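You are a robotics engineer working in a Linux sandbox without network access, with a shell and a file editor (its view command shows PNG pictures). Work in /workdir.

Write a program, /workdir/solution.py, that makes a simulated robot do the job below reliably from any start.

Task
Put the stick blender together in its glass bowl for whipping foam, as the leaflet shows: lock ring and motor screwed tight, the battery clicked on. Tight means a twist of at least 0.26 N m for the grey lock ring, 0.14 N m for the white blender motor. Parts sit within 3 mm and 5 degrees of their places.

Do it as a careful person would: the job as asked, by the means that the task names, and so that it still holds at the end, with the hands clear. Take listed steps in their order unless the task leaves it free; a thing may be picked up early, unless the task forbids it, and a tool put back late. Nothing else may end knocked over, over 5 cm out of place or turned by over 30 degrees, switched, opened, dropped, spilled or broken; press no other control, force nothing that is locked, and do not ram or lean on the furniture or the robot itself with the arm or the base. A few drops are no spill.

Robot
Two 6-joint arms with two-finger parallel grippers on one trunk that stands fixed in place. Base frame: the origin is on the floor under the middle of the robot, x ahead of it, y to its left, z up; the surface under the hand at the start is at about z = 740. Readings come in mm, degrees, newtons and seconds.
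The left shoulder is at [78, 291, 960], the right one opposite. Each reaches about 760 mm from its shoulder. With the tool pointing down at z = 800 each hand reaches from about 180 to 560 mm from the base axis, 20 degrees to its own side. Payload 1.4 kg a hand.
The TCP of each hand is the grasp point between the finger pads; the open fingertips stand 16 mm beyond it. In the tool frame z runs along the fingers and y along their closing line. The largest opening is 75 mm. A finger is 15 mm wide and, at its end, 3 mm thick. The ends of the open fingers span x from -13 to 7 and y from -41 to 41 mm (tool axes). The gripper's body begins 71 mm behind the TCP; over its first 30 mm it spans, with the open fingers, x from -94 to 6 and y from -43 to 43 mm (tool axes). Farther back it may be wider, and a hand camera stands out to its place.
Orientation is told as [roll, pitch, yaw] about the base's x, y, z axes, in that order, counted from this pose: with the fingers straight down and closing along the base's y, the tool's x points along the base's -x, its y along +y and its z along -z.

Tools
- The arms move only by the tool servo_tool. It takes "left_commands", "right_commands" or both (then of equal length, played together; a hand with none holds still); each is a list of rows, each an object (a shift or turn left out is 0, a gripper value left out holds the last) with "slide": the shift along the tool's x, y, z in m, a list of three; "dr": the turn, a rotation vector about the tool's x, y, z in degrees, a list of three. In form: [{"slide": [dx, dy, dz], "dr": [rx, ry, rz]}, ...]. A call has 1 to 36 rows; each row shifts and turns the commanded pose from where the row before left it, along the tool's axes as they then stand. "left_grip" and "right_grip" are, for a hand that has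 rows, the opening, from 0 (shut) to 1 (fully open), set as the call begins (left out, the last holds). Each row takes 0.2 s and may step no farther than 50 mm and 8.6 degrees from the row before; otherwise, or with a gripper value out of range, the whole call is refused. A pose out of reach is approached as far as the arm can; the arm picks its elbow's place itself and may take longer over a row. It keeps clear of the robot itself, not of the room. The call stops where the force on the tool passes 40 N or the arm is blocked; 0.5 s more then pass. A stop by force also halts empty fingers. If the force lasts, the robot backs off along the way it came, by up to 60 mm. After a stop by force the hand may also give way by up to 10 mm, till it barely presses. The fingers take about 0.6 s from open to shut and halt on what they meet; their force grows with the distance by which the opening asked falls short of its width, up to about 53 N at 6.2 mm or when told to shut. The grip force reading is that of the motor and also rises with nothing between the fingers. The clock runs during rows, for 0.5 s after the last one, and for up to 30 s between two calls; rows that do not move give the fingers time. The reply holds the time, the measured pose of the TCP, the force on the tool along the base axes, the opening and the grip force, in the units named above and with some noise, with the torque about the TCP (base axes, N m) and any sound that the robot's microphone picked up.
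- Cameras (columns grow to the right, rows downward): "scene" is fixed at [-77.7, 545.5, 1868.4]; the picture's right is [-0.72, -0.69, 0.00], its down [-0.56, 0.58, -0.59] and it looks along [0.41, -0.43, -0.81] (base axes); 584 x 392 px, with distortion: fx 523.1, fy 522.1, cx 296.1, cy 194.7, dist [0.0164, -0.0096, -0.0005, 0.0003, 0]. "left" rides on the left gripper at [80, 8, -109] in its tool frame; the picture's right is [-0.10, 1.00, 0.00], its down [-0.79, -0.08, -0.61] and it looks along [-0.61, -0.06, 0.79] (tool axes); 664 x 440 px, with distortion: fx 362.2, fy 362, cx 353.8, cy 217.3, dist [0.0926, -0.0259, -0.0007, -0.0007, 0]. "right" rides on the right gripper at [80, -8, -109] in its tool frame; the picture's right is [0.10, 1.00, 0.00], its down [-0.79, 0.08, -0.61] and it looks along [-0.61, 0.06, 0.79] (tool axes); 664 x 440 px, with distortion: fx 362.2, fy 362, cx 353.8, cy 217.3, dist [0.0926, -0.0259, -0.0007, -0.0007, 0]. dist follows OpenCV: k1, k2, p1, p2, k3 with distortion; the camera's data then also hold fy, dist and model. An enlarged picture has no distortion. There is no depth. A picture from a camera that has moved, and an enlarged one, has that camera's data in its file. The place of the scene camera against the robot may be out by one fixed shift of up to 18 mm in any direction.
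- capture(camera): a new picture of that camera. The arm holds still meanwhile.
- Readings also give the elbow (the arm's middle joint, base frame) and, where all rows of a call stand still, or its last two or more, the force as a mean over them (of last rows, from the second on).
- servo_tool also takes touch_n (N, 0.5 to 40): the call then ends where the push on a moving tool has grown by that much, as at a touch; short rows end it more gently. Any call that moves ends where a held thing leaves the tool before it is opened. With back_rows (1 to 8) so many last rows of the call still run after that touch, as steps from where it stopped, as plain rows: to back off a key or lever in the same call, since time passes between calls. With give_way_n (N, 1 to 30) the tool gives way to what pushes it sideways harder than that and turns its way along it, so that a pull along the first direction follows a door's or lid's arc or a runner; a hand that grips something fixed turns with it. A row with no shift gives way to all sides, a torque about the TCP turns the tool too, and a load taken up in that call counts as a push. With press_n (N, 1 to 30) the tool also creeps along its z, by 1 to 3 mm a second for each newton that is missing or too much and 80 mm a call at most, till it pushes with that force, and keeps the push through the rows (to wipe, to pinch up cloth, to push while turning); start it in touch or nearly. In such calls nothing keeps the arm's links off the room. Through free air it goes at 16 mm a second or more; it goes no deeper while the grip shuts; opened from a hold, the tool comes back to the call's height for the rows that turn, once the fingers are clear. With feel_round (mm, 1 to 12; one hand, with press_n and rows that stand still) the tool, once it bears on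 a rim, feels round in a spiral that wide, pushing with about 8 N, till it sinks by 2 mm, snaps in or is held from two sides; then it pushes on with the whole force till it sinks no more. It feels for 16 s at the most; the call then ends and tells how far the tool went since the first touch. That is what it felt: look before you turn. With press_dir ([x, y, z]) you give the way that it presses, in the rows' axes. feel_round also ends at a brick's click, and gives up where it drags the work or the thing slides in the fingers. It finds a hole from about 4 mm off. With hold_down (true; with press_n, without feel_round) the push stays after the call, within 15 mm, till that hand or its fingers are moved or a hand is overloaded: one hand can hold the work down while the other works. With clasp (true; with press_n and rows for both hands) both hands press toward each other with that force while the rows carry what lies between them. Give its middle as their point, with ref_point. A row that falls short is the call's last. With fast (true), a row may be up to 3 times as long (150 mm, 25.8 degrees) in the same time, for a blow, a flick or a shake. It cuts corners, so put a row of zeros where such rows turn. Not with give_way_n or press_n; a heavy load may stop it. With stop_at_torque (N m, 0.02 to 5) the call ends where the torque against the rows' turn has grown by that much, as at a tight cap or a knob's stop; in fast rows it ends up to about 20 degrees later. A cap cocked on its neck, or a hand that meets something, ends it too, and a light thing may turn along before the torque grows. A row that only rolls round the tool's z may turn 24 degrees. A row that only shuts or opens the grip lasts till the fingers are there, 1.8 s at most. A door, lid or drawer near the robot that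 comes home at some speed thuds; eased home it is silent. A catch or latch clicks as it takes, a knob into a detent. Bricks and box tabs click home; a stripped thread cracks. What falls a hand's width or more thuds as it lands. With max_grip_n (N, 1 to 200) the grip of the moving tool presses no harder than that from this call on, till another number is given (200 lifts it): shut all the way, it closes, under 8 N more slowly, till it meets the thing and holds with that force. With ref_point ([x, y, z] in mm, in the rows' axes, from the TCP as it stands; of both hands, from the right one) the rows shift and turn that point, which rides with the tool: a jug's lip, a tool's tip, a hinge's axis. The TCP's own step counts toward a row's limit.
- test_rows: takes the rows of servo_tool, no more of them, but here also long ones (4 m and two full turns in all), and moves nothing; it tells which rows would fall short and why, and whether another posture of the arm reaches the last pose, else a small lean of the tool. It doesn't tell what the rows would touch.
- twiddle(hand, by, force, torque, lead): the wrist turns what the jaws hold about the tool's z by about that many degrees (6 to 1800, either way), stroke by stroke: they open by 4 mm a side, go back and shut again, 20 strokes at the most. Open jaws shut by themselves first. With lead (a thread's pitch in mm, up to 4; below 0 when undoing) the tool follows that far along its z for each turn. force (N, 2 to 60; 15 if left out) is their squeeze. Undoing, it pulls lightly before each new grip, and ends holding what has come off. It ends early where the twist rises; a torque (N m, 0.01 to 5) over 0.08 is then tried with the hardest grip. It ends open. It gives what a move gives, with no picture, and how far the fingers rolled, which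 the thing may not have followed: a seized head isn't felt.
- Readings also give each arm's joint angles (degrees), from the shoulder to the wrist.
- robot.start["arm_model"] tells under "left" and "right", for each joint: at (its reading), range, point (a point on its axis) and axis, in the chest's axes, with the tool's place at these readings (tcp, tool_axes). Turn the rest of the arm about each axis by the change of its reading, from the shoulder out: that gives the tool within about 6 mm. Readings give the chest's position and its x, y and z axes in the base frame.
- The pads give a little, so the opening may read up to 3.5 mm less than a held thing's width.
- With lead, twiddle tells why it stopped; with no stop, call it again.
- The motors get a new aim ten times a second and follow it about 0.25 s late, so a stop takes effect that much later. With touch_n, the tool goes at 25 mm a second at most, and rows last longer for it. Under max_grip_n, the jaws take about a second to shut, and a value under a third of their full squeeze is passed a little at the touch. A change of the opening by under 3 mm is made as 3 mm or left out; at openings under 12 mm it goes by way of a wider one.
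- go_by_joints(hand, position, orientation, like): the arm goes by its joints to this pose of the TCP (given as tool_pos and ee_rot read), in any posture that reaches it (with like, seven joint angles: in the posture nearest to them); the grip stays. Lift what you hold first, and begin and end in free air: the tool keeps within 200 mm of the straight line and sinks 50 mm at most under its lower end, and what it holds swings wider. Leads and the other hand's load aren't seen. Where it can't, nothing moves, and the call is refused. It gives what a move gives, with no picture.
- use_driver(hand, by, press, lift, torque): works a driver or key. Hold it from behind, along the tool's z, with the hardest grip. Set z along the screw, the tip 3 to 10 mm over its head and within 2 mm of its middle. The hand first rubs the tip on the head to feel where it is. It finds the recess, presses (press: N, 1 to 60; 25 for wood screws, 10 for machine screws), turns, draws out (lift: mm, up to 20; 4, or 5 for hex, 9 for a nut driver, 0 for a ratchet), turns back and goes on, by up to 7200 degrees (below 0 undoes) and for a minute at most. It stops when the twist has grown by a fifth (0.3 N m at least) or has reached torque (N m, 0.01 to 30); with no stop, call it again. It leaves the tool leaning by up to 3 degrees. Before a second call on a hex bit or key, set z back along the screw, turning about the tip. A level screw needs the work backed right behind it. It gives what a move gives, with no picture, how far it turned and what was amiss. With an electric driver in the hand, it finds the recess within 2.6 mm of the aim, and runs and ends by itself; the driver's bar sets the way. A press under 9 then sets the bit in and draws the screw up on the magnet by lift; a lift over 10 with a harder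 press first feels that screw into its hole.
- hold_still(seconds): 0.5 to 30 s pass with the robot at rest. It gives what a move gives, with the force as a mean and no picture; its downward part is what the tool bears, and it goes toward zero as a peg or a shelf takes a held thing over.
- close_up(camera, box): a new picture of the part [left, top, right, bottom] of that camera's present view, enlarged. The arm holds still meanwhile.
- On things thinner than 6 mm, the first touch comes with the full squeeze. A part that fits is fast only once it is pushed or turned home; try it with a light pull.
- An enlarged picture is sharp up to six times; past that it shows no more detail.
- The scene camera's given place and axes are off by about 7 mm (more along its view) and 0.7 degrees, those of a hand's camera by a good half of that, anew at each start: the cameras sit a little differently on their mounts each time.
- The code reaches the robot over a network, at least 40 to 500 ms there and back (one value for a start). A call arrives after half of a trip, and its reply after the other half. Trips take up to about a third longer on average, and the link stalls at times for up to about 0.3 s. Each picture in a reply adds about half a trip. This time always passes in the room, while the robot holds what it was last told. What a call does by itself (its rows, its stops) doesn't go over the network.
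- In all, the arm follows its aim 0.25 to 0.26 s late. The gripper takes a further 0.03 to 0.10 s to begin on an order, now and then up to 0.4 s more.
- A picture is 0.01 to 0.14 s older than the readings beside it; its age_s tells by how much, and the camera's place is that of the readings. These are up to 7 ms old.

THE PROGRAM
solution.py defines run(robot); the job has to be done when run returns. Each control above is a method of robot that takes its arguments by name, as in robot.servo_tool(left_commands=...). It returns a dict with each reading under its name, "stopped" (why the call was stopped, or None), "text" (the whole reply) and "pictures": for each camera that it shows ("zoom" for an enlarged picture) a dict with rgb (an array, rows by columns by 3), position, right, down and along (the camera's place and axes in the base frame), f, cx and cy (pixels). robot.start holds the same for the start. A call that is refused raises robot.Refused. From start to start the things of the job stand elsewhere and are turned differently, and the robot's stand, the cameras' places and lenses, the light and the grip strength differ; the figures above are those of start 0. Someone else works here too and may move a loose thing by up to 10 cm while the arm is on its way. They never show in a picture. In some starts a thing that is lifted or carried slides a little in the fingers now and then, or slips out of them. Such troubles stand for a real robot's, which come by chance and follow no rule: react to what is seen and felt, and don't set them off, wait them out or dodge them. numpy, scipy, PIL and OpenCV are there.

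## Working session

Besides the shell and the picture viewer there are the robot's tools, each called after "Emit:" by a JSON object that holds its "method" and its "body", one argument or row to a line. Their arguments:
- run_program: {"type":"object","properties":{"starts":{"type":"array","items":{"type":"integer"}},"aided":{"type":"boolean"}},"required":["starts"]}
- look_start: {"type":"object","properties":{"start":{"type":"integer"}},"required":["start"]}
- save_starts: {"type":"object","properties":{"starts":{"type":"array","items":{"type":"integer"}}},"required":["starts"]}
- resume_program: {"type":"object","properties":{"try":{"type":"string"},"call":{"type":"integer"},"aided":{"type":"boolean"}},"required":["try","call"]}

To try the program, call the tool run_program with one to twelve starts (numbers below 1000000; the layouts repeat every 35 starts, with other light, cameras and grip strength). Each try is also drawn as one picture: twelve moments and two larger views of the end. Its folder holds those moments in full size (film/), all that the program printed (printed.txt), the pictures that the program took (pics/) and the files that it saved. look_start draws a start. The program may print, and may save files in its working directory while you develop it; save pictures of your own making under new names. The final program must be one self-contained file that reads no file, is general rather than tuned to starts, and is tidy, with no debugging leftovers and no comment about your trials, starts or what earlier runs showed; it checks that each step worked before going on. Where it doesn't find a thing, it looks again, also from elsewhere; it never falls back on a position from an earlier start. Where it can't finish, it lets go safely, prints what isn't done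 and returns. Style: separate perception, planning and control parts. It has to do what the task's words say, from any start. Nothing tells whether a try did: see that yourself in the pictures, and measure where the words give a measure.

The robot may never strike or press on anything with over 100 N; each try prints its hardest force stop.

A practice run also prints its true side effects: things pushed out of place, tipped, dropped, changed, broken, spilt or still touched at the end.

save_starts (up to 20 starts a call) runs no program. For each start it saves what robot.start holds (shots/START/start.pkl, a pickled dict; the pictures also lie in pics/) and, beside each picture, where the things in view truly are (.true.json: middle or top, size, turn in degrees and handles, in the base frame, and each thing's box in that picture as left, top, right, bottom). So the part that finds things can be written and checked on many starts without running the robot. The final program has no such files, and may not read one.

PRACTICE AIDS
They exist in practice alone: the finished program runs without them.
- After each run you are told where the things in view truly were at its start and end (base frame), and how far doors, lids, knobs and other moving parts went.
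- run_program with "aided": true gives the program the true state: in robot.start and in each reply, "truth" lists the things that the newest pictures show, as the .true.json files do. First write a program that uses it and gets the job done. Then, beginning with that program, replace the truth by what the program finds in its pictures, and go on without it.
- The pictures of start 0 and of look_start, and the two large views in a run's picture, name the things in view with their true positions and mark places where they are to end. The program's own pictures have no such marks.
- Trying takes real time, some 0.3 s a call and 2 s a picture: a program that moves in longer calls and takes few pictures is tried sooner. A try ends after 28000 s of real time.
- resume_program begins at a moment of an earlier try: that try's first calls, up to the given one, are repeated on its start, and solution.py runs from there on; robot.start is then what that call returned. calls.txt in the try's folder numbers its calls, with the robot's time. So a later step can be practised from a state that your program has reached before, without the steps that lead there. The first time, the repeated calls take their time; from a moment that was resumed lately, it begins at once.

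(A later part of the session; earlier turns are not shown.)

Emit:
{"method": "run_program", "body": {
  "starts": [62,72,73,75,83,74],
  "aided": true
}}

```text
start 62: the program ran to its end; ended at 3729 s after 1048 calls; force stops 0; side effects: none; picture: runs/033_start62/film.png
truly, at the start (base frame, mm): bowl stand middle [577.0, -41.0, 756.0], turned -112.0 degrees; small glass bowl middle [577.0, 153.0, 784.0], turned -93.0 degrees; white blender foot middle [303.0, -49.0, 763.0], turned -96.0 degrees; clear splash lid middle [559.0, -237.0, 762.0], turned -93.0 degrees; teal shaft bush middle [434.0, 139.0, 757.0], turned -93.0 degrees; black drive coupling middle [443.0, -259.0, 760.0], turned -39.0 degrees; grey lock ring middle [445.0, 266.0, 758.0], turned -176.0 degrees; white blender motor middle [369.0, 73.0, 770.0], turned 167.0 degrees; teal battery pack middle [418.0, -211.0, 769.0], turned -93.0 degrees; green parts board middle [523.0, -40.0, 744.0], turned -93.0 degrees
truly, at the end (base frame, mm): bowl stand middle [287.0, -32.0, 748.0], turned -94.0 degrees; small glass bowl middle [288.0, -31.0, 785.0], turned -149.0 degrees; white blender foot middle [163.0, 291.0, 763.0], turned 165.0 degrees; clear splash lid middle [559.0, -237.0, 762.0], turned -93.0 degrees; teal shaft bush middle [434.0, 139.0, 757.0], turned -93.0 degrees; black drive coupling middle [443.0, -259.0, 760.0], turned -39.0 degrees; grey lock ring middle [446.0, 266.0, 758.0], turned -176.0 degrees; white blender motor middle [342.0, -203.0, 768.0], turned 18.0 degrees; teal battery pack middle [418.0, -211.0, 769.0], turned -93.0 degrees; teal t-shirt middle [510.0, 543.0, 772.0], its own corners (two of the hem, then the upper outer ends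) [[515.0, 464.0, 741.0], [507.0, 536.0, 741.0], [609.0, 593.0, 741.0], [434.0, 488.0, 741.0]], the middle of its top edge [533.0, 627.0, 745.0], 20% lying open
[51 foot slipped out of hand] [220 motor slipped out of hand] [278 stand slipped out of hand] [373 foot is nowhere to be seen] psta 476; mbow 505; [505 sweep] [505 no hand can get at foot] [655 sweep] [655 no hand can get at foot] [739 sweep] [739 no hand can get at foot] [822 sweep] [822 no hand can get at foot] [878 foot is nowhere to be seen] [966 sweep] [966 no hand can get at foot] [1048 sweep] [1048 no hand can get at foot] GAVE UP no hand can get at the foot
Not done: mount the foot, mount the lid, mount the bush, mount the ring, screw the ring, mount the coupling, mount the motor, screw the motor, mount the battery

start 72: the program ran to its end; ended at 3652 s after 1238 calls; force stops 0; side effects: whip lid was dropped, not set down; whip stand was dropped, not set down; whip foot was dropped, not set down; whip battery was dropped, not set down; whip motor was dropped, not set down; picture: runs/033_start72/film.png
truly, at the start (base frame, mm): bowl stand middle [631.0, -27.0, 756.0], turned 81.0 degrees; small glass bowl middle [620.0, 151.0, 784.0], turned 98.0 degrees; white blender foot middle [327.0, -42.0, 763.0], turned -114.0 degrees; clear splash lid middle [620.0, -218.0, 762.0], turned -87.0 degrees; teal shaft bush middle [460.0, 145.0, 757.0], turned -87.0 degrees; black drive coupling middle [472.0, -250.0, 760.0], turned 17.0 degrees; grey lock ring middle [383.0, 238.0, 754.0], turned 167.0 degrees; white blender motor middle [442.0, -112.0, 772.0], turned 39.0 degrees; teal battery pack middle [418.0, -199.0, 767.0], turned 75.0 degrees; green parts board middle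 [566.0, -25.0, 744.0], turned -87.0 degrees
truly, at the end (base frame, mm): teal battery pack middle [297.0, -42.0, 992.0], turned 112.0 degrees; teal t-shirt middle [560.0, 543.0, 772.0], its own corners (two of the hem, then the upper outer ends) [[565.0, 464.0, 741.0], [557.0, 536.0, 741.0], [659.0, 593.0, 741.0], [484.0, 488.0, 741.0]], the middle of its top edge [583.0, 627.0, 745.0], 20% lying open
[52 foot slipped out of hand] [150 stand slipped out of hand] psta 208; mbow 237; mfoo 286; [301 lid slipped out of hand] mlid 381; [396 bush slipped out of hand] mbus 482; [498 ring slipped out of hand] mrin 604; srin 693 0.39@13; [707 coupling slipped out of hand] [846 sweep] [846 no hand can get at coupling] mcou 951; [966 motor slipped out of hand] mmot 1089; smot 1135 0.33@25; [1149 battery slipped out of hand] mbat 1231;

start 73: the program ran to its end; ended at 2823 s after 898 calls; force stops 0; side effects: none; picture: runs/033_start73/film.png
truly, at the start (base frame, mm): bowl stand middle [500.0, 48.0, 756.0], turned 2.0 degrees; small glass bowl middle [575.0, 215.0, 784.0], turned -90.0 degrees; white blender foot middle [285.0, -49.0, 806.0], turned 140.0 degrees; clear splash lid middle [575.0, -175.0, 762.0], turned -90.0 degrees; teal shaft bush middle [452.0, 192.0, 757.0], turned -90.0 degrees; black drive coupling middle [433.0, -300.0, 748.0], turned -180.0 degrees; grey lock ring middle [399.0, 311.0, 756.0], turned -91.0 degrees; white blender motor middle [440.0, -75.0, 802.0], turned -90.0 degrees; teal battery pack middle [378.0, -196.0, 768.0], turned 121.0 degrees; green parts board middle [530.0, 20.0, 744.0], turned -90.0 degrees
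truly, at the end (base frame, mm): bowl stand middle [290.0, -36.0, 748.0], turned -142.0 degrees; small glass bowl middle [289.0, -37.0, 785.0], turned -160.0 degrees; white blender foot middle [289.0, -36.0, 819.0], turned 131.0 degrees; clear splash lid middle [269.0, 104.0, 794.0], turned 56.0 degrees; teal shaft bush middle [452.0, 192.0, 757.0], turned -90.0 degrees; black drive coupling middle [433.0, -300.0, 748.0], turned -180.0 degrees; grey lock ring middle [399.0, 311.0, 756.0], turned -91.0 degrees; white blender motor middle [440.0, -75.0, 802.0], turned -90.0 degrees; teal battery pack middle [378.0, -196.0, 768.0], turned 121.0 degrees; teal t-shirt middle [511.0, 593.0, 772.0], its own corners (two of the hem, then the upper outer ends) [[515.0, 514.0, 741.0], [507.0, 586.0, 741.0], [609.0, 642.0, 741.0], [434.0, 538.0, 741.0]], the middle of its top edge [534.0, 677.0, 745.0], 20% lying open
[52 foot slipped out of hand] [147 stand slipped out of hand] [201 stand slipped out of hand] [273 stand slipped out of hand] psta 336; mbow 364; mfoo 406; [425 lid slipped out of hand] [562 lid is nowhere to be seen] [616 lid is nowhere to be seen] [645 right hand was stopped] [706 lid is nowhere to be seen] [760 lid is nowhere to be seen] mfoo 884; [884 sweep] [891 left hand was stopped] GAVE UP the left hand was stopped
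Not done: mount the lid, mount the bush, mount the ring, screw the ring, mount the coupling, mount the motor, screw the motor, mount the battery

start 75: the program ran to its end; ended at 6934 s after 2017 calls; force stops 0; side effects: whip motor on the floor; whip lid was dropped, not set down; whip motor was dropped, not set down; whip foot was dropped, not set down; picture: runs/033_start75/film.png
truly, at the start (base frame, mm): bowl stand middle [583.0, 36.0, 756.0], turned 110.0 degrees; small glass bowl middle [580.0, 229.0, 784.0], turned -89.0 degrees; white blender foot middle [304.0, 122.0, 763.0], turned 78.0 degrees; clear splash lid middle [584.0, -161.0, 762.0], turned -89.0 degrees; teal shaft bush middle [394.0, 216.0, 757.0], turned 92.0 degrees; black drive coupling middle [453.0, -248.0, 760.0], turned -126.0 degrees; grey lock ring middle [404.0, 369.0, 750.0], turned 136.0 degrees; white blender motor middle [351.0, -107.0, 768.0], turned -112.0 degrees; teal battery pack middle [385.0, -169.0, 767.0], turned 84.0 degrees; green parts board middle [537.0, 34.0, 744.0], turned -89.0 degrees; teal t-shirt middle [510.0, 593.0, 772.0], its own corners (two of the hem, then the upper outer ends) [[515.0, 514.0, 741.0], [507.0, 586.0, 741.0], [609.0, 643.0, 741.0], [434.0, 538.0, 741.0]], the middle of its top edge [533.0, 677.0, 745.0], 20% lying open
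truly, at the end (base frame, mm): bowl stand middle [293.0, -40.0, 748.0], turned 173.0 degrees; small glass bowl middle [292.0, -39.0, 785.0], turned -164.0 degrees; white blender foot middle [292.0, -40.0, 819.0], turned 44.0 degrees; clear splash lid middle [293.0, -40.0, 828.0], turned 88.0 degrees; teal shaft bush middle [293.0, -40.0, 837.0], turned -43.0 degrees; black drive coupling middle [292.0, -40.0, 885.0], turned 169.0 degrees; grey lock ring middle [293.0, -40.0, 840.0], turned -91.0 degrees; teal battery pack middle [383.0, -169.0, 767.0], turned 84.0 degrees; teal t-shirt middle [510.0, 593.0, 772.0], its own corners (two of the hem, then the upper outer ends) [[515.0, 514.0, 741.0], [507.0, 586.0, 741.0], [609.0, 643.0, 741.0], [434.0, 538.0, 741.0]], the middle of its top edge [533.0, 677.0, 745.0], 20% lying open
[53 motor slipped out of hand] [187 motor is nowhere to be seen] [240 motor is nowhere to be seen] [294 motor is nowhere to be seen] [346 motor is nowhere to be seen] [438 stand slipped out of hand] psta 498; mbow 523; [539 foot slipped out of hand] [588 foot is not where it was] [682 foot is not where it was] [735 foot is not where it was] mfoo 835; [850 lid slipped out of hand] mlid 931; [946 bush slipped out of hand] mbus 1030; [1045 ring slipped out of hand] mrin 1149; srin 1239 0.44@16; [1253 coupling slipped out of hand] mcou 1321; [1325 motor is not where it was] [1461 sweep] [1461 no hand can get at motor] [1548 motor is not where it was] [1687 motor is not where it was] [1819 sweep] [1819 no hand can get at motor] [1873 motor is nowhere to be seen] [2017 sweep] [2017 no hand can get at motor] GAVE UP no hand can get at the motor
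Not done: mount the motor, screw the motor, mount the battery

start 83: the program ran to its end; ended at 4179 s after 1450 calls; force stops 1, the hardest at 40 N; side effects: whip battery on the floor; whip foot was dropped, not set down; whip lid was dropped, not set down; whip battery was dropped, not set down; picture: runs/033_start83/film.png
truly, at the start (base frame, mm): bowl stand middle [651.0, -50.0, 756.0], turned -75.0 degrees; small glass bowl middle [617.0, 161.0, 784.0], turned -90.0 degrees; white blender foot middle [342.0, -39.0, 763.0], turned 99.0 degrees; clear splash lid middle [617.0, -229.0, 762.0], turned -90.0 degrees; teal shaft bush middle [433.0, 134.0, 757.0], turned 98.0 degrees; black drive coupling middle [469.0, -355.0, 748.0], turned 1.0 degrees; grey lock ring middle [488.0, 251.0, 758.0], turned 171.0 degrees; white blender motor middle [433.0, -147.0, 772.0], turned -23.0 degrees; teal battery pack middle [435.0, -233.0, 769.0], turned -83.0 degrees; green parts board middle [572.0, -34.0, 744.0], turned -90.0 degrees
truly, at the end (base frame, mm): 
[53 foot slipped out of hand] [112 stand slipped out of hand] psta 171; mbow 197; mfoo 229; [246 lid slipped out of hand] [300 lid slipped out of hand] [358 lid slipped out of hand] [362 right hand was stopped] mlid 447; [463 bush slipped out of hand] mbus 556; [572 ring slipped out of hand] mrin 658; srin 756 0.37@13; [769 coupling slipped out of hand] mcou 882; [898 motor slipped out of hand] mmot 975; smot 1028 0.26@24; [1041 battery slipped out of hand] [1103 battery is nowhere to be seen] [1160 battery is nowhere to be seen] [1219 battery is nowhere to be seen] [1352 battery is nowhere to be seen] [1403 battery is nowhere to be seen] [1450 battery is nowhere to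 be seen] GAVE UP the battery is nowhere to be seen
Not done: mount the battery

start 74: the program ran to its end; ended at 2925 s after 1156 calls; force stops 0; side effects: whip battery was dropped, not set down; whip stand was dropped, not set down; whip lid was dropped, not set down; whip motor was dropped, not set down; picture: runs/033_start74/film.png
truly, at the start (base frame, mm): bowl stand middle [573.0, 24.0, 756.0], turned -176.0 degrees; small glass bowl middle [584.0, 215.0, 784.0], turned -94.0 degrees; white blender foot middle [451.0, 14.0, 814.0], turned 124.0 degrees; clear splash lid middle [575.0, -175.0, 762.0], turned -90.0 degrees; teal shaft bush middle [433.0, 195.0, 757.0], turned -90.0 degrees; black drive coupling middle [452.0, -278.0, 760.0], turned 141.0 degrees; grey lock ring middle [309.0, 266.0, 750.0], turned -122.0 degrees; white blender motor middle [352.0, 20.0, 768.0], turned -100.0 degrees; teal battery pack middle [426.0, -116.0, 769.0], turned 83.0 degrees; green parts board middle [530.0, 20.0, 744.0], turned -90.0 degrees
truly, at the end (base frame, mm): small glass bowl middle [295.0, -41.0, 785.0], turned -132.0 degrees; white blender foot middle [295.0, -41.0, 819.0], turned -29.0 degrees; clear splash lid middle [296.0, -41.0, 828.0], turned 69.0 degrees; grey lock ring middle [296.0, -41.0, 840.0], turned 145.0 degrees; white blender motor middle [295.0, -41.0, 925.0], turned -62.0 degrees; teal battery pack middle [296.0, -41.0, 993.0], turned -94.0 degrees; teal t-shirt middle [511.0, 593.0, 772.0], its own corners (two of the hem, then the upper outer ends) [[515.0, 514.0, 741.0], [507.0, 586.0, 741.0], [609.0, 642.0, 741.0], [434.0, 538.0, 741.0]], the middle of its top edge [534.0, 677.0, 745.0], 20%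 lying open
[51 motor slipped out of hand] [149 stand slipped out of hand] [208 stand slipped out of hand] psta 294; mbow 324; [341 foot slipped out of hand] mfoo 461; [482 lid slipped out of hand] mlid 527; [540 bush slipped out of hand] mbus 641; [656 ring slipped out of hand] mrin 743; srin 842 0.46@13; [858 coupling slipped out of hand] mcou 952; mmot 991; smot 1045 0.33@25; [1059 battery slipped out of hand] mbat 1149;
```

```bash
cd /workdir && wc -l src/* && cat mk.sh && ls runs | tail -5
```

```text
   132 src/10_geometry.py
   404 src/20_models.py
   349 src/30_vision.py
   432 src/40_world.py
   448 src/50_planning.py
   242 src/60_control.py
   495 src/70_task.py
   154 src/dev.py
  2656 total
#!/bin/bash
# mk.sh final | mk.sh dev [UNTIL] [RESUME state file] [experiment file]
cat src/[1-7]*.py > solution.py
if [ "$1" != final ]; then cat src/dev.py >> solution.py; echo "UNTIL, RESUME = '$2', '${3:+/workdir/$3}'" >> solution.py; [ -n "$4" ] && cat $4 >> solution.py; fi
python3 -c "import solution"
033_start72
033_start73
033_start74
033_start75
033_start83
```

```bash
cd /workdir && cat src/70_task.py
```

```text
# ======================================================================================
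# Control: looking, handling, and the job
# ======================================================================================

class Lookout:
    """Takes the hands' cameras to where they see the things."""

    TABLE_AREA = ((200, -550), (800, 550))
    WIDE_AREA = ((150, -650), (800, 650))
    SEARCH_ORDER = ("stand", "lid", "bowl", "bush", "battery", "ring", "motor", "foot", "coupling")

    def __init__(self, world, hands):
        self.world, self.hands = world, hands
        self.random = np.random.default_rng(0)
        self.surveyed, self.false_finds = False, Counter()

    def look(self, side, names, doubt, points=None, known=()):
        """Measures things in one picture; gives the set of those that were found.

        All but the first are in their places. The known ones have just been seen from elsewhere,
        so they are only measured more closely.
        """
        world = self.world
        if points is None:
            points = np.vstack([world.pose(name) @ SHAPES[name].skin for name in names])
        picture = self.hands[side].picture_of(points, 6 + 1.5 * doubt**2)
        found = {name for name in names
                 if world.see(side, picture, name, 1 if name in known else doubt, name != names[0])}
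        for name in found:
            del self.false_finds[name]
        return found

    def look_at_joint(self, sides, name, guide, doubt):
        """Measures a part together with one that it goes on; gives the set of those found.

        The glass bowl is left out under the lid, whose edges it bends into false ones.
        """
        size = max(SHAPES[name].radius, SHAPES[guide].radius if guide == "bowl" else 25)
        zone = self.world.pose(name).p + 0.75 * box_corners((-size, size), (-size, size), (-30, 30))
        names = [name] if guide == name or (name, guide) == ("lid", "bowl") else [name, guide]
        found = set()
        for side in sides:
            found |= self.look(side, names, doubt, None if name == "foot" else zone, found)
        if "stand" in found:
            self.world.note_if_flat("stand")
        return found

    def watch(self, side, name, height, descent=0.0):
        """Goes to where the camera sees that height over a part's seat; tells whether it could."""
        size = 95 if name == "stand" or "bowl" in (name, JOINTS[name].base) else 65
        place = self.world.seat(name) if name in JOINTS else self.world.pose(name)
        poses = plan_viewpoints(self.world, side, place.along(height), size, descent)
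        for pose in itertools.islice(poses, 5):
            with contextlib.suppress(NoWay):
                self.hands[side].travel(pose, grip=FULL_OPENING)
                return True
        return False

    def _calibrate(self):
        for side, hand in self.hands.items():
            for opening in (FULL_OPENING, 15):
                hand.grip(opening)
                self.world.see_fingers(side, hand.picture([160, 110, 550, 370]))

    def _overview(self, side, postures):
        hand, shots = self.hands[side], []
        for joints in postures:
            with contextlib.suppress(NoWay):
                hand.travel(joints, grip=0)
                picture = hand.picture()
                if self.surveyed:
                    self.world.see_board(side, picture)
                shots.append((side, picture, self.world.reading[side]))
        hand.park()
        return shots

    def _overviews_of(self, place, count):
        target = np.array([*place[:2], TABLE_TOP])
        return [shot for side in SIDES for shot in self._overview(
            side, plan_overviews(self.world, side, target, self.random, count))]

    def _missing(self):
        return [name for name in self.SEARCH_ORDER if name not in self.world.things]

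    def _survey(self):
        return [shot for side in SIDES for shot in self._overview(side, plan_survey(self.world, side))]

    def review(self, names):
        """Checks that loose things haven't rolled or been knocked away, and finds those that have."""
        world = self.world
        search = search_in(world, self._survey())
        for name in names:
            fit = search.verify(SHAPES[name], world.pose(name), 4.0, world.solids([name]))
            if fit and fit.score < 0.33:
                world.forget(name)
        self.find_missing()

    def find_missing(self):
        """Finds the things whose places aren't known: near where they were, then everywhere."""
        world, shots = self.world, []
        for name in filter(world.last_seen.__contains__, self._missing()):
            place = world.last_seen[name][:2]
            shots += self._overviews_of(place, 3)
            least = 0.42 + 0.1 * self.false_finds[name]
            find_thing(world, search_in(world, shots), name, (place - 150, place + 150), least=least)
            self.false_finds[name] += 1
        if not self._missing():
            return
        if self.surveyed:
            for y in (-250, 0, 250):
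                shots += self._overviews_of([self.random.uniform(250, 550), y], 1)
        else:
            self._calibrate()
        shots += self._survey()
        if not self.surveyed:
            world.find_board(shots)
        search = search_in(world, shots)
        for name in self._missing():
            area = self.WIDE_AREA if self.surveyed else self.TABLE_AREA
            find_thing(world, search, name, area, fallen=self.surveyed)
        if not self.surveyed:
            world.clutter, self.surveyed = find_clutter(world, search), True
        if self._missing():
            raise Setback(f"the {self._missing()[0]} is nowhere to be seen")


class Mover:
    """Picks things up, carries them and sets them down."""

    def __init__(self, world, hands, lookout):
        self.world, self.hands, self.lookout = world, hands, lookout

    def _corrected(self, grasp, doubt):
        """The grasp, adjusted to a new look at its thing."""
        name = grasp.name
        if not self.lookout.look(grasp.side, [name], doubt):
            self.world.forget(name)
            raise Setback(f"the {name} is not where it was")
        self.world.note_if_flat(name)
        grasp = Surroundings(self.world, grasp.side).best_grasp(name, grasp.hold, near=grasp)
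        if grasp is None:
            raise Setback(f"there is no room to grasp the {name}")
        return grasp

    def take(self, grasp):
        """Closes a hand on a thing, looking at it on the way; gives that hand."""
        world, name, hold, hand = self.world, grasp.name, grasp.hold, self.hands[grasp.side]
        world.failures[grasp.side, hold] += 1
        self.hands[OTHER[grasp.side]].park()
        hand.travel(grasp.backed_off(45), grip=FULL_OPENING)
        planned, grasp = grasp, self._corrected(grasp, 4)
        if norm(grasp.tool.p - planned.tool.p) > 10:
            hand.travel(grasp.backed_off(45))
            grasp = self._corrected(grasp, 3)
        hand.move(grasp.backed_off(24), rest=1, grip=hold.opening)
        grasp = self._corrected(grasp, 2)
        hand.reach(grasp.backed_off(16), 1.5)
        hand.reach(grasp.tool, 1.5, 6.0)
        held = hand.tool.inv() @ world.pose(name)
        if norm(hand.tool.p - grasp.tool.p) < 5:
            hand.grip(0)
        if abs(hand.opening + 1 - hold.width) > 4:
            hand.grip(hold.opening)
            hand.move(grasp.backed_off(45))
            world.forget(name)
            raise Setback(f"the fingers missed the {name}")
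        centring = (hold.tool().inv().p - held.p) * [0, 1, 0]
        world.put(name, hand.tool @ held.shifted(centring), spread(2, 4), holder=grasp.side)
        world.failures[grasp.side, hold] -= 1
        hand.grasp = grasp
        return hand

    def lift(self, hand):
        hand.move(hand.aim.shifted(UP * 12), 6.0)
        hand.move(hand.grasp.backed_off(45), rest=1)
        self.lookout.look(hand.side, [hand.load], 3)

    def _placement(self, hand, goal):
        held, opening = self.world.things[hand.load].pose, hand.grasp.hold.width + 8
        return Surroundings(self.world, hand.side).placement(held, goal, opening, 3)

    def carry_over(self, hand, goal):
        plan = self._placement(hand, goal)
        if plan is None:
            self.world.failures[hand.side, hand.grasp.hold] += 1
            raise Setback(f"the {hand.load} can't be set down as it is held")
        hand.travel(plan[1].shifted(UP * goal.rise))

    def release(self, hand):
        name = hand.load
        if hand.push > 8:
            hand.relax()
        self.world.put(name, self.world.pose(name), spread(1.5, 2))
        hand.grip(min(hand.grasp.hold.width + 14, FULL_OPENING))
        hand.rise(60)

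    def set_down(self, hand, goal):
        """Carries a thing to a place on the table and leaves it there."""
        world, name = self.world, hand.load
        self.carry_over(hand, goal)
        self.lookout.look(hand.side, [name], 3)
        hand.reach(tool_for(world, name, goal.pose, 8), within=2, step=6.0)
        if hand.is_held_up:
            hand.rise(45)
            raise Setback(f"something lies where the {name} is to stand")
        hand.move(tool_for(world, name, goal.pose, 0), 3.0)
        hand.move(hand.aim, push=2, rest=3)
        self.release(hand)
        if not self.lookout.look(hand.side, [name], 4):
            world.forget(name)
            raise Setback(f"the {name} did not stay where it was set down")
        world.note_if_flat(name)

    def shift(self, grasp):
        hand = self.take(grasp)
        self.lift(hand)
        self.set_down(hand, grasp.goal)

    def sweep(self, name):
        """Slides a thing that can't be grasped into the open; tells whether there was a way to."""
        plan = plan_sweep(self.world, name)
        if plan is None:
            return False
        side, (above, first, *rest) = plan
        self.hands[OTHER[side]].park()
        self.hands[side].travel(above, grip=0)
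        self.hands[side].settle(above, 1.5)
        self.hands[side].reach(first, 2, 6.0)
        self.world.forget(name)
        for pose in rest:
            self.hands[side].move(pose, 4.0)
        self.lookout.find_missing()
        return True

    def _put_away(self, hand, site):
        """Stands what a hand holds on a free place, or else returns it to where it was taken."""
        world, name = self.world, hand.load
        if world.is_threaded(name):
            hand.rise(JOINTS[name].gates[0].height + 15 - world.misfit(name)[1])
        for place in parking_places(world, name, site, SHAPES[name].radius):
            if self._placement(hand, Goal(Pose(place))):
                self.set_down(hand, Goal(Pose(place)))
                return
        hand.travel(hand.grasp.backed_off(45))
        hand.move(hand.grasp.backed_off(3), 5.0)
        self.release(hand)

    def withdraw(self, site):
        """Empties and parks both hands."""
        for hand in sorted(self.hands.values(), key=lambda hand: bool(hand.load)):
            if hand.load:
                self._put_away(hand, site)
            elif not hand.is_parked:
                hand.relax()
                if 3 < hand.opening < FULL_OPENING - 5:
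                    hand.grip(hand.opening + 12)
                with contextlib.suppress(Setback):
                    hand.rise(45)
            hand.park()


class Job:
    """Takes the leaflet's steps in turn, checking each one and trying again where it failed."""

    TRIES = 7
    PECKS = 10
    SPARE_TWIST = 1.4

    def __init__(self, robot):
        self.world = World(robot.start)
        self.hands = {side: Hand(robot, self.world, side) for side in SIDES}
        self.lookout = Lookout(self.world, self.hands)
        self.mover = Mover(self.world, self.hands, self.lookout)
        self.site, self.done, self.todo = None, [], [("place", "stand")]
        for name, joint in JOINTS.items():
            self.todo += [("mount", name), ("screw", name)] if joint.thread else [("mount", name)]

    # ---- making room

    def _loose_things(self):
        return [name for action, name in self.todo if action != "screw"]

    def _prepared_grasp(self, name, goal):
        """A grasp that takes a thing to a goal, once it or its neighbours have been moved for it."""
        for _ in range(6):
            grasp = (plan_grasp(self.world, name, [goal])
                     or plan_parking(self.world, name, self.site, goal)
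                     or plan_unblocking(self.world, name, self.site, self._loose_things()))
            if grasp and grasp.goal is goal:
                return grasp
            if grasp:
                self.mover.shift(grasp)
            elif not self.mover.sweep(name):
                break
        self.world.forget(name)
        raise Setback(f"no hand can get at the {name}")

    def place(self, name):
        """Clears a site within reach of both hands and sets the stand on it."""
        world = self.world
        self.site = choose_site(world)
        for _ in JOINTS:
            blockers = in_the_way(world, self.site)
            plans = itertools.chain((plan_parking(world, b, self.site) for b in blockers),
                                    (plan_unblocking(world, b, self.site, JOINTS) for b in blockers))
            grasp = next(filter(None, plans), None)
            if grasp is None:
                break
            self.mover.shift(grasp)
            if len(blockers) == 1:
                self.mover.withdraw(self.site)
                self.lookout.review(self._loose_things())
        if blockers:
            world.forget(blockers[0])
            raise Setback(f"the {blockers[0]} can't be moved out of the way")
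        if norm(world.pose(name).p - self.site) > 10:
            self.mover.shift(self._prepared_grasp(name, Goal(Pose(self.site))))

    # ---- putting a part on

    def _pass_gate(self, hand, gate, watchers):
        """Lines the held part up over a narrow place and tries it until it is seen to go in."""
        world, name = self.world, hand.load
        depth = min(4.0, gate.height - JOINTS[name].stop)
        for peck in range(self.PECKS):
            hand.move(tool_for(world, name, gate_axis(world, name, gate), 4), 4.0)
            if gate.play > 5:
                return
            self.lookout.look_at_joint(watchers, name, gate.guide, 3)
            probe = rot(UP * 137.5 * peck) @ [0.25 * max(peck - 2, 0), 0, 0]
            above = tool_for(world, name, gate_axis(world, name, gate).shifted(probe), 3)
            hand.settle(above, gate.play, 6)
            hand.peck(above, 3 + depth, rest=2)
            self.lookout.look_at_joint(watchers[:1], name, gate.guide, 2)
            aside, height, _ = world.misfit(name)
            if height < gate.height - 1.5 or depth < 3 and aside < 2 * gate.play + 0.3 * peck:
                return
        raise Setback(f"the {name} does not go on")

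    def _press_home(self, hand, watchers):
        """Presses the held part on, harder and harder, until it snaps or is seen to be flush."""
        world, name, joint = self.world, hand.load, JOINTS[hand.load]
        for _ in range(4):
            for force in (12, 19, 26, 33):
                if not world.snapped:
                    with contextlib.suppress(Setback):
                        hand.press(force)
            if not hand.load:
                break
            self.lookout.look_at_joint(watchers, name, joint.base, 3)
            if world.snapped or world.misfit(name)[1] < 2:
                return
            hand.relax()
            self._pass_gate(hand, joint.gates[-1], watchers)
        raise Setback(f"the {name} does not snap on")

    def mount(self, name):
        """Fetches a part and lowers it onto its seat, while the other hand's camera watches."""
        world, joint = self.world, JOINTS[name]
        if world.is_threaded(name) and self._inspect(name):
            return
        goal = Goal(world.seat(name).shifted(UP * joint.stop), joint.gates[0].height + 20 - joint.stop)
        hand = self.mover.take(self._prepared_grasp(name, goal))
        if not world.is_threaded(name):
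            self.mover.lift(hand)
            self.mover.carry_over(hand, goal)
        height, world.snapped = world.misfit(name)[1], False
        gates = [gate for gate in joint.gates if gate.height < height + 1.5] or joint.gates[-1:]
        watchers = [OTHER[hand.side], hand.side]
        if not self.lookout.watch(watchers[0], name, np.mean([gate.height for gate in gates]),
                                  height - joint.stop):
            del watchers[0]
        if len(self.lookout.look_at_joint(watchers, name, joint.gates[0].guide, 3)) < 2:
            if not world.is_threaded(name):
                raise Setback(f"the {name} is not seen over the {gates[0].guide}")
        for gate in gates:
            self._pass_gate(hand, gate, watchers)
        hand.move(tool_for(world, name, gate_axis(world, name, gates[-1]), joint.stop - gates[-1].height),
                  2.0, push=2, rest=2)
        if joint.snaps:
            self._press_home(hand, watchers)
        self.mover.release(hand)
        world.note_dropped(name)
        self.lookout.look_at_joint(watchers, name, joint.witness, 3)
        if not world.confirm_seated(name):
            raise Setback(f"the {name} does not sit right")

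    def _inspect(self, name):
        """Looks at a part of the whipper with each hand in turn; tells whether it sits right."""
        world, seen = self.world, False
        self.mover.withdraw(self.site)
        for side, hand in self.hands.items():
            if self.lookout.watch(side, name, world.misfit(name)[1] + 10 if name in JOINTS else 10):
                witness = JOINTS[name].witness if name in JOINTS else name
                seen |= name in self.lookout.look_at_joint([side], name, witness, 3)
                hand.park()
        if not seen:
            world.forget(name)
            self.lookout.find_missing()
        return world.confirm_seated(name) if name in JOINTS else seen

    # ---- screwing a part tight

    def _stroke(self, hand, grasp, push):
        """Grips, bears down and turns as far as the wrist goes; yields the twist on the way."""
        hand.turn(RUN_UP, 3.0)
        idle = np.clip(hand.twist, 0, 0.2)
        hand.settle(grasp.tool, 1.5, 2)
        hand.grip(0)
        if abs(hand.opening + 1 - grasp.hold.width) > 4:
            raise Setback(f"the fingers missed the {grasp.name}")
        for _ in range(4):
            hand.press(push)
            hand.turn(STROKE / 4, 4.0)
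            yield hand.twist - idle

    def screw(self, name):
        """Turns a part until it holds the twist twice running, and checks that it went down."""
        world, thread = self.world, JOINTS[name].thread
        grasp = plan_turning(world, name, thread.proud, SIDES)
        hand = self.hands[grasp.side]
        self.hands[OTHER[grasp.side]].park()
        hand.travel(wound_back(grasp.backed_off(40)), grip=FULL_OPENING)
        self.lookout.look(hand.side, [name], 3)
        turned, firm = thread.turn * np.clip(0.9 - world.misfit(name)[1] / thread.proud, 0, 1), 0
        hand.move(wound_back(plan_turning(world, name, thread.proud + 3, [hand.side]).tool), 6.0)
        while True:
            left = max(1 - turned / thread.turn, 0)
            grasp = plan_turning(world, name, thread.proud * left, [hand.side])
            push = 12 if left > 0.25 else thread.push + (6 if turned > thread.turn + 300 else 0)
            for twist in self._stroke(hand, grasp, push):
                turned += STROKE / 4
                firm = firm + 1 if twist > self.SPARE_TWIST * thread.twist else 0
                if firm >= 2:
                    break
            hand.relax()
            hand.grip(FULL_OPENING)
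            if firm >= 2 or turned > thread.turn + 700:
                break
            hand.turn(-STROKE - RUN_UP, 8.0)
        hand.rise(60)
        world.note_dropped(name, screwed=True)
        self._inspect(name)
        if firm < 2 or world.misfit(name)[1] > thread.proud / 2:
            raise Setback(f"the {name} does not come tight")

    # ---- the whole

    def _recover(self):
        """Frees the hands, finds what is missing, and takes the last step back if it is undone."""
        self.mover.withdraw(self.site)
        self.lookout.find_missing()
        if self.site is not None:
            self.lookout.review([name for name in self._loose_things() if not self.world.is_threaded(name)])
        if self.done and self.done[-1][0] != "screw" and not self.world.is_threaded(self.todo[0][1]):
            if not self._inspect(self.done[-1][1]):
                self.todo.insert(0, self.done.pop())

    def _take_step(self):
        action, name = self.todo[0]
        getattr(self, action)(name)
        self.done.append(self.todo.pop(0))

    def work(self):
        """Takes all steps; raises the last setback of one that fails too often."""
        tries, upset = Counter(), True
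        while self.todo:
            try:
                if upset:
                    self._recover()
                self._take_step()
                upset = False
            except Setback:
                tries[self.todo[0]] += 1
                upset = True
                if tries[self.todo[0]] >= self.TRIES:
                    raise

    def finish(self):
        """Leaves both hands empty and clear, and tells what isn't done."""
        for _ in range(3):
            with contextlib.suppress(Setback):
                self.mover.withdraw(self.site)
        if self.todo:
            print("Not done:", ", ".join(f"{action} the {name}" for action, name in self.todo))


def run(robot):
    job = Job(robot)
    try:
        job.work()
    except Setback as setback:
        print(f"Giving up: {setback}.")
    finally:
        job.finish()
```

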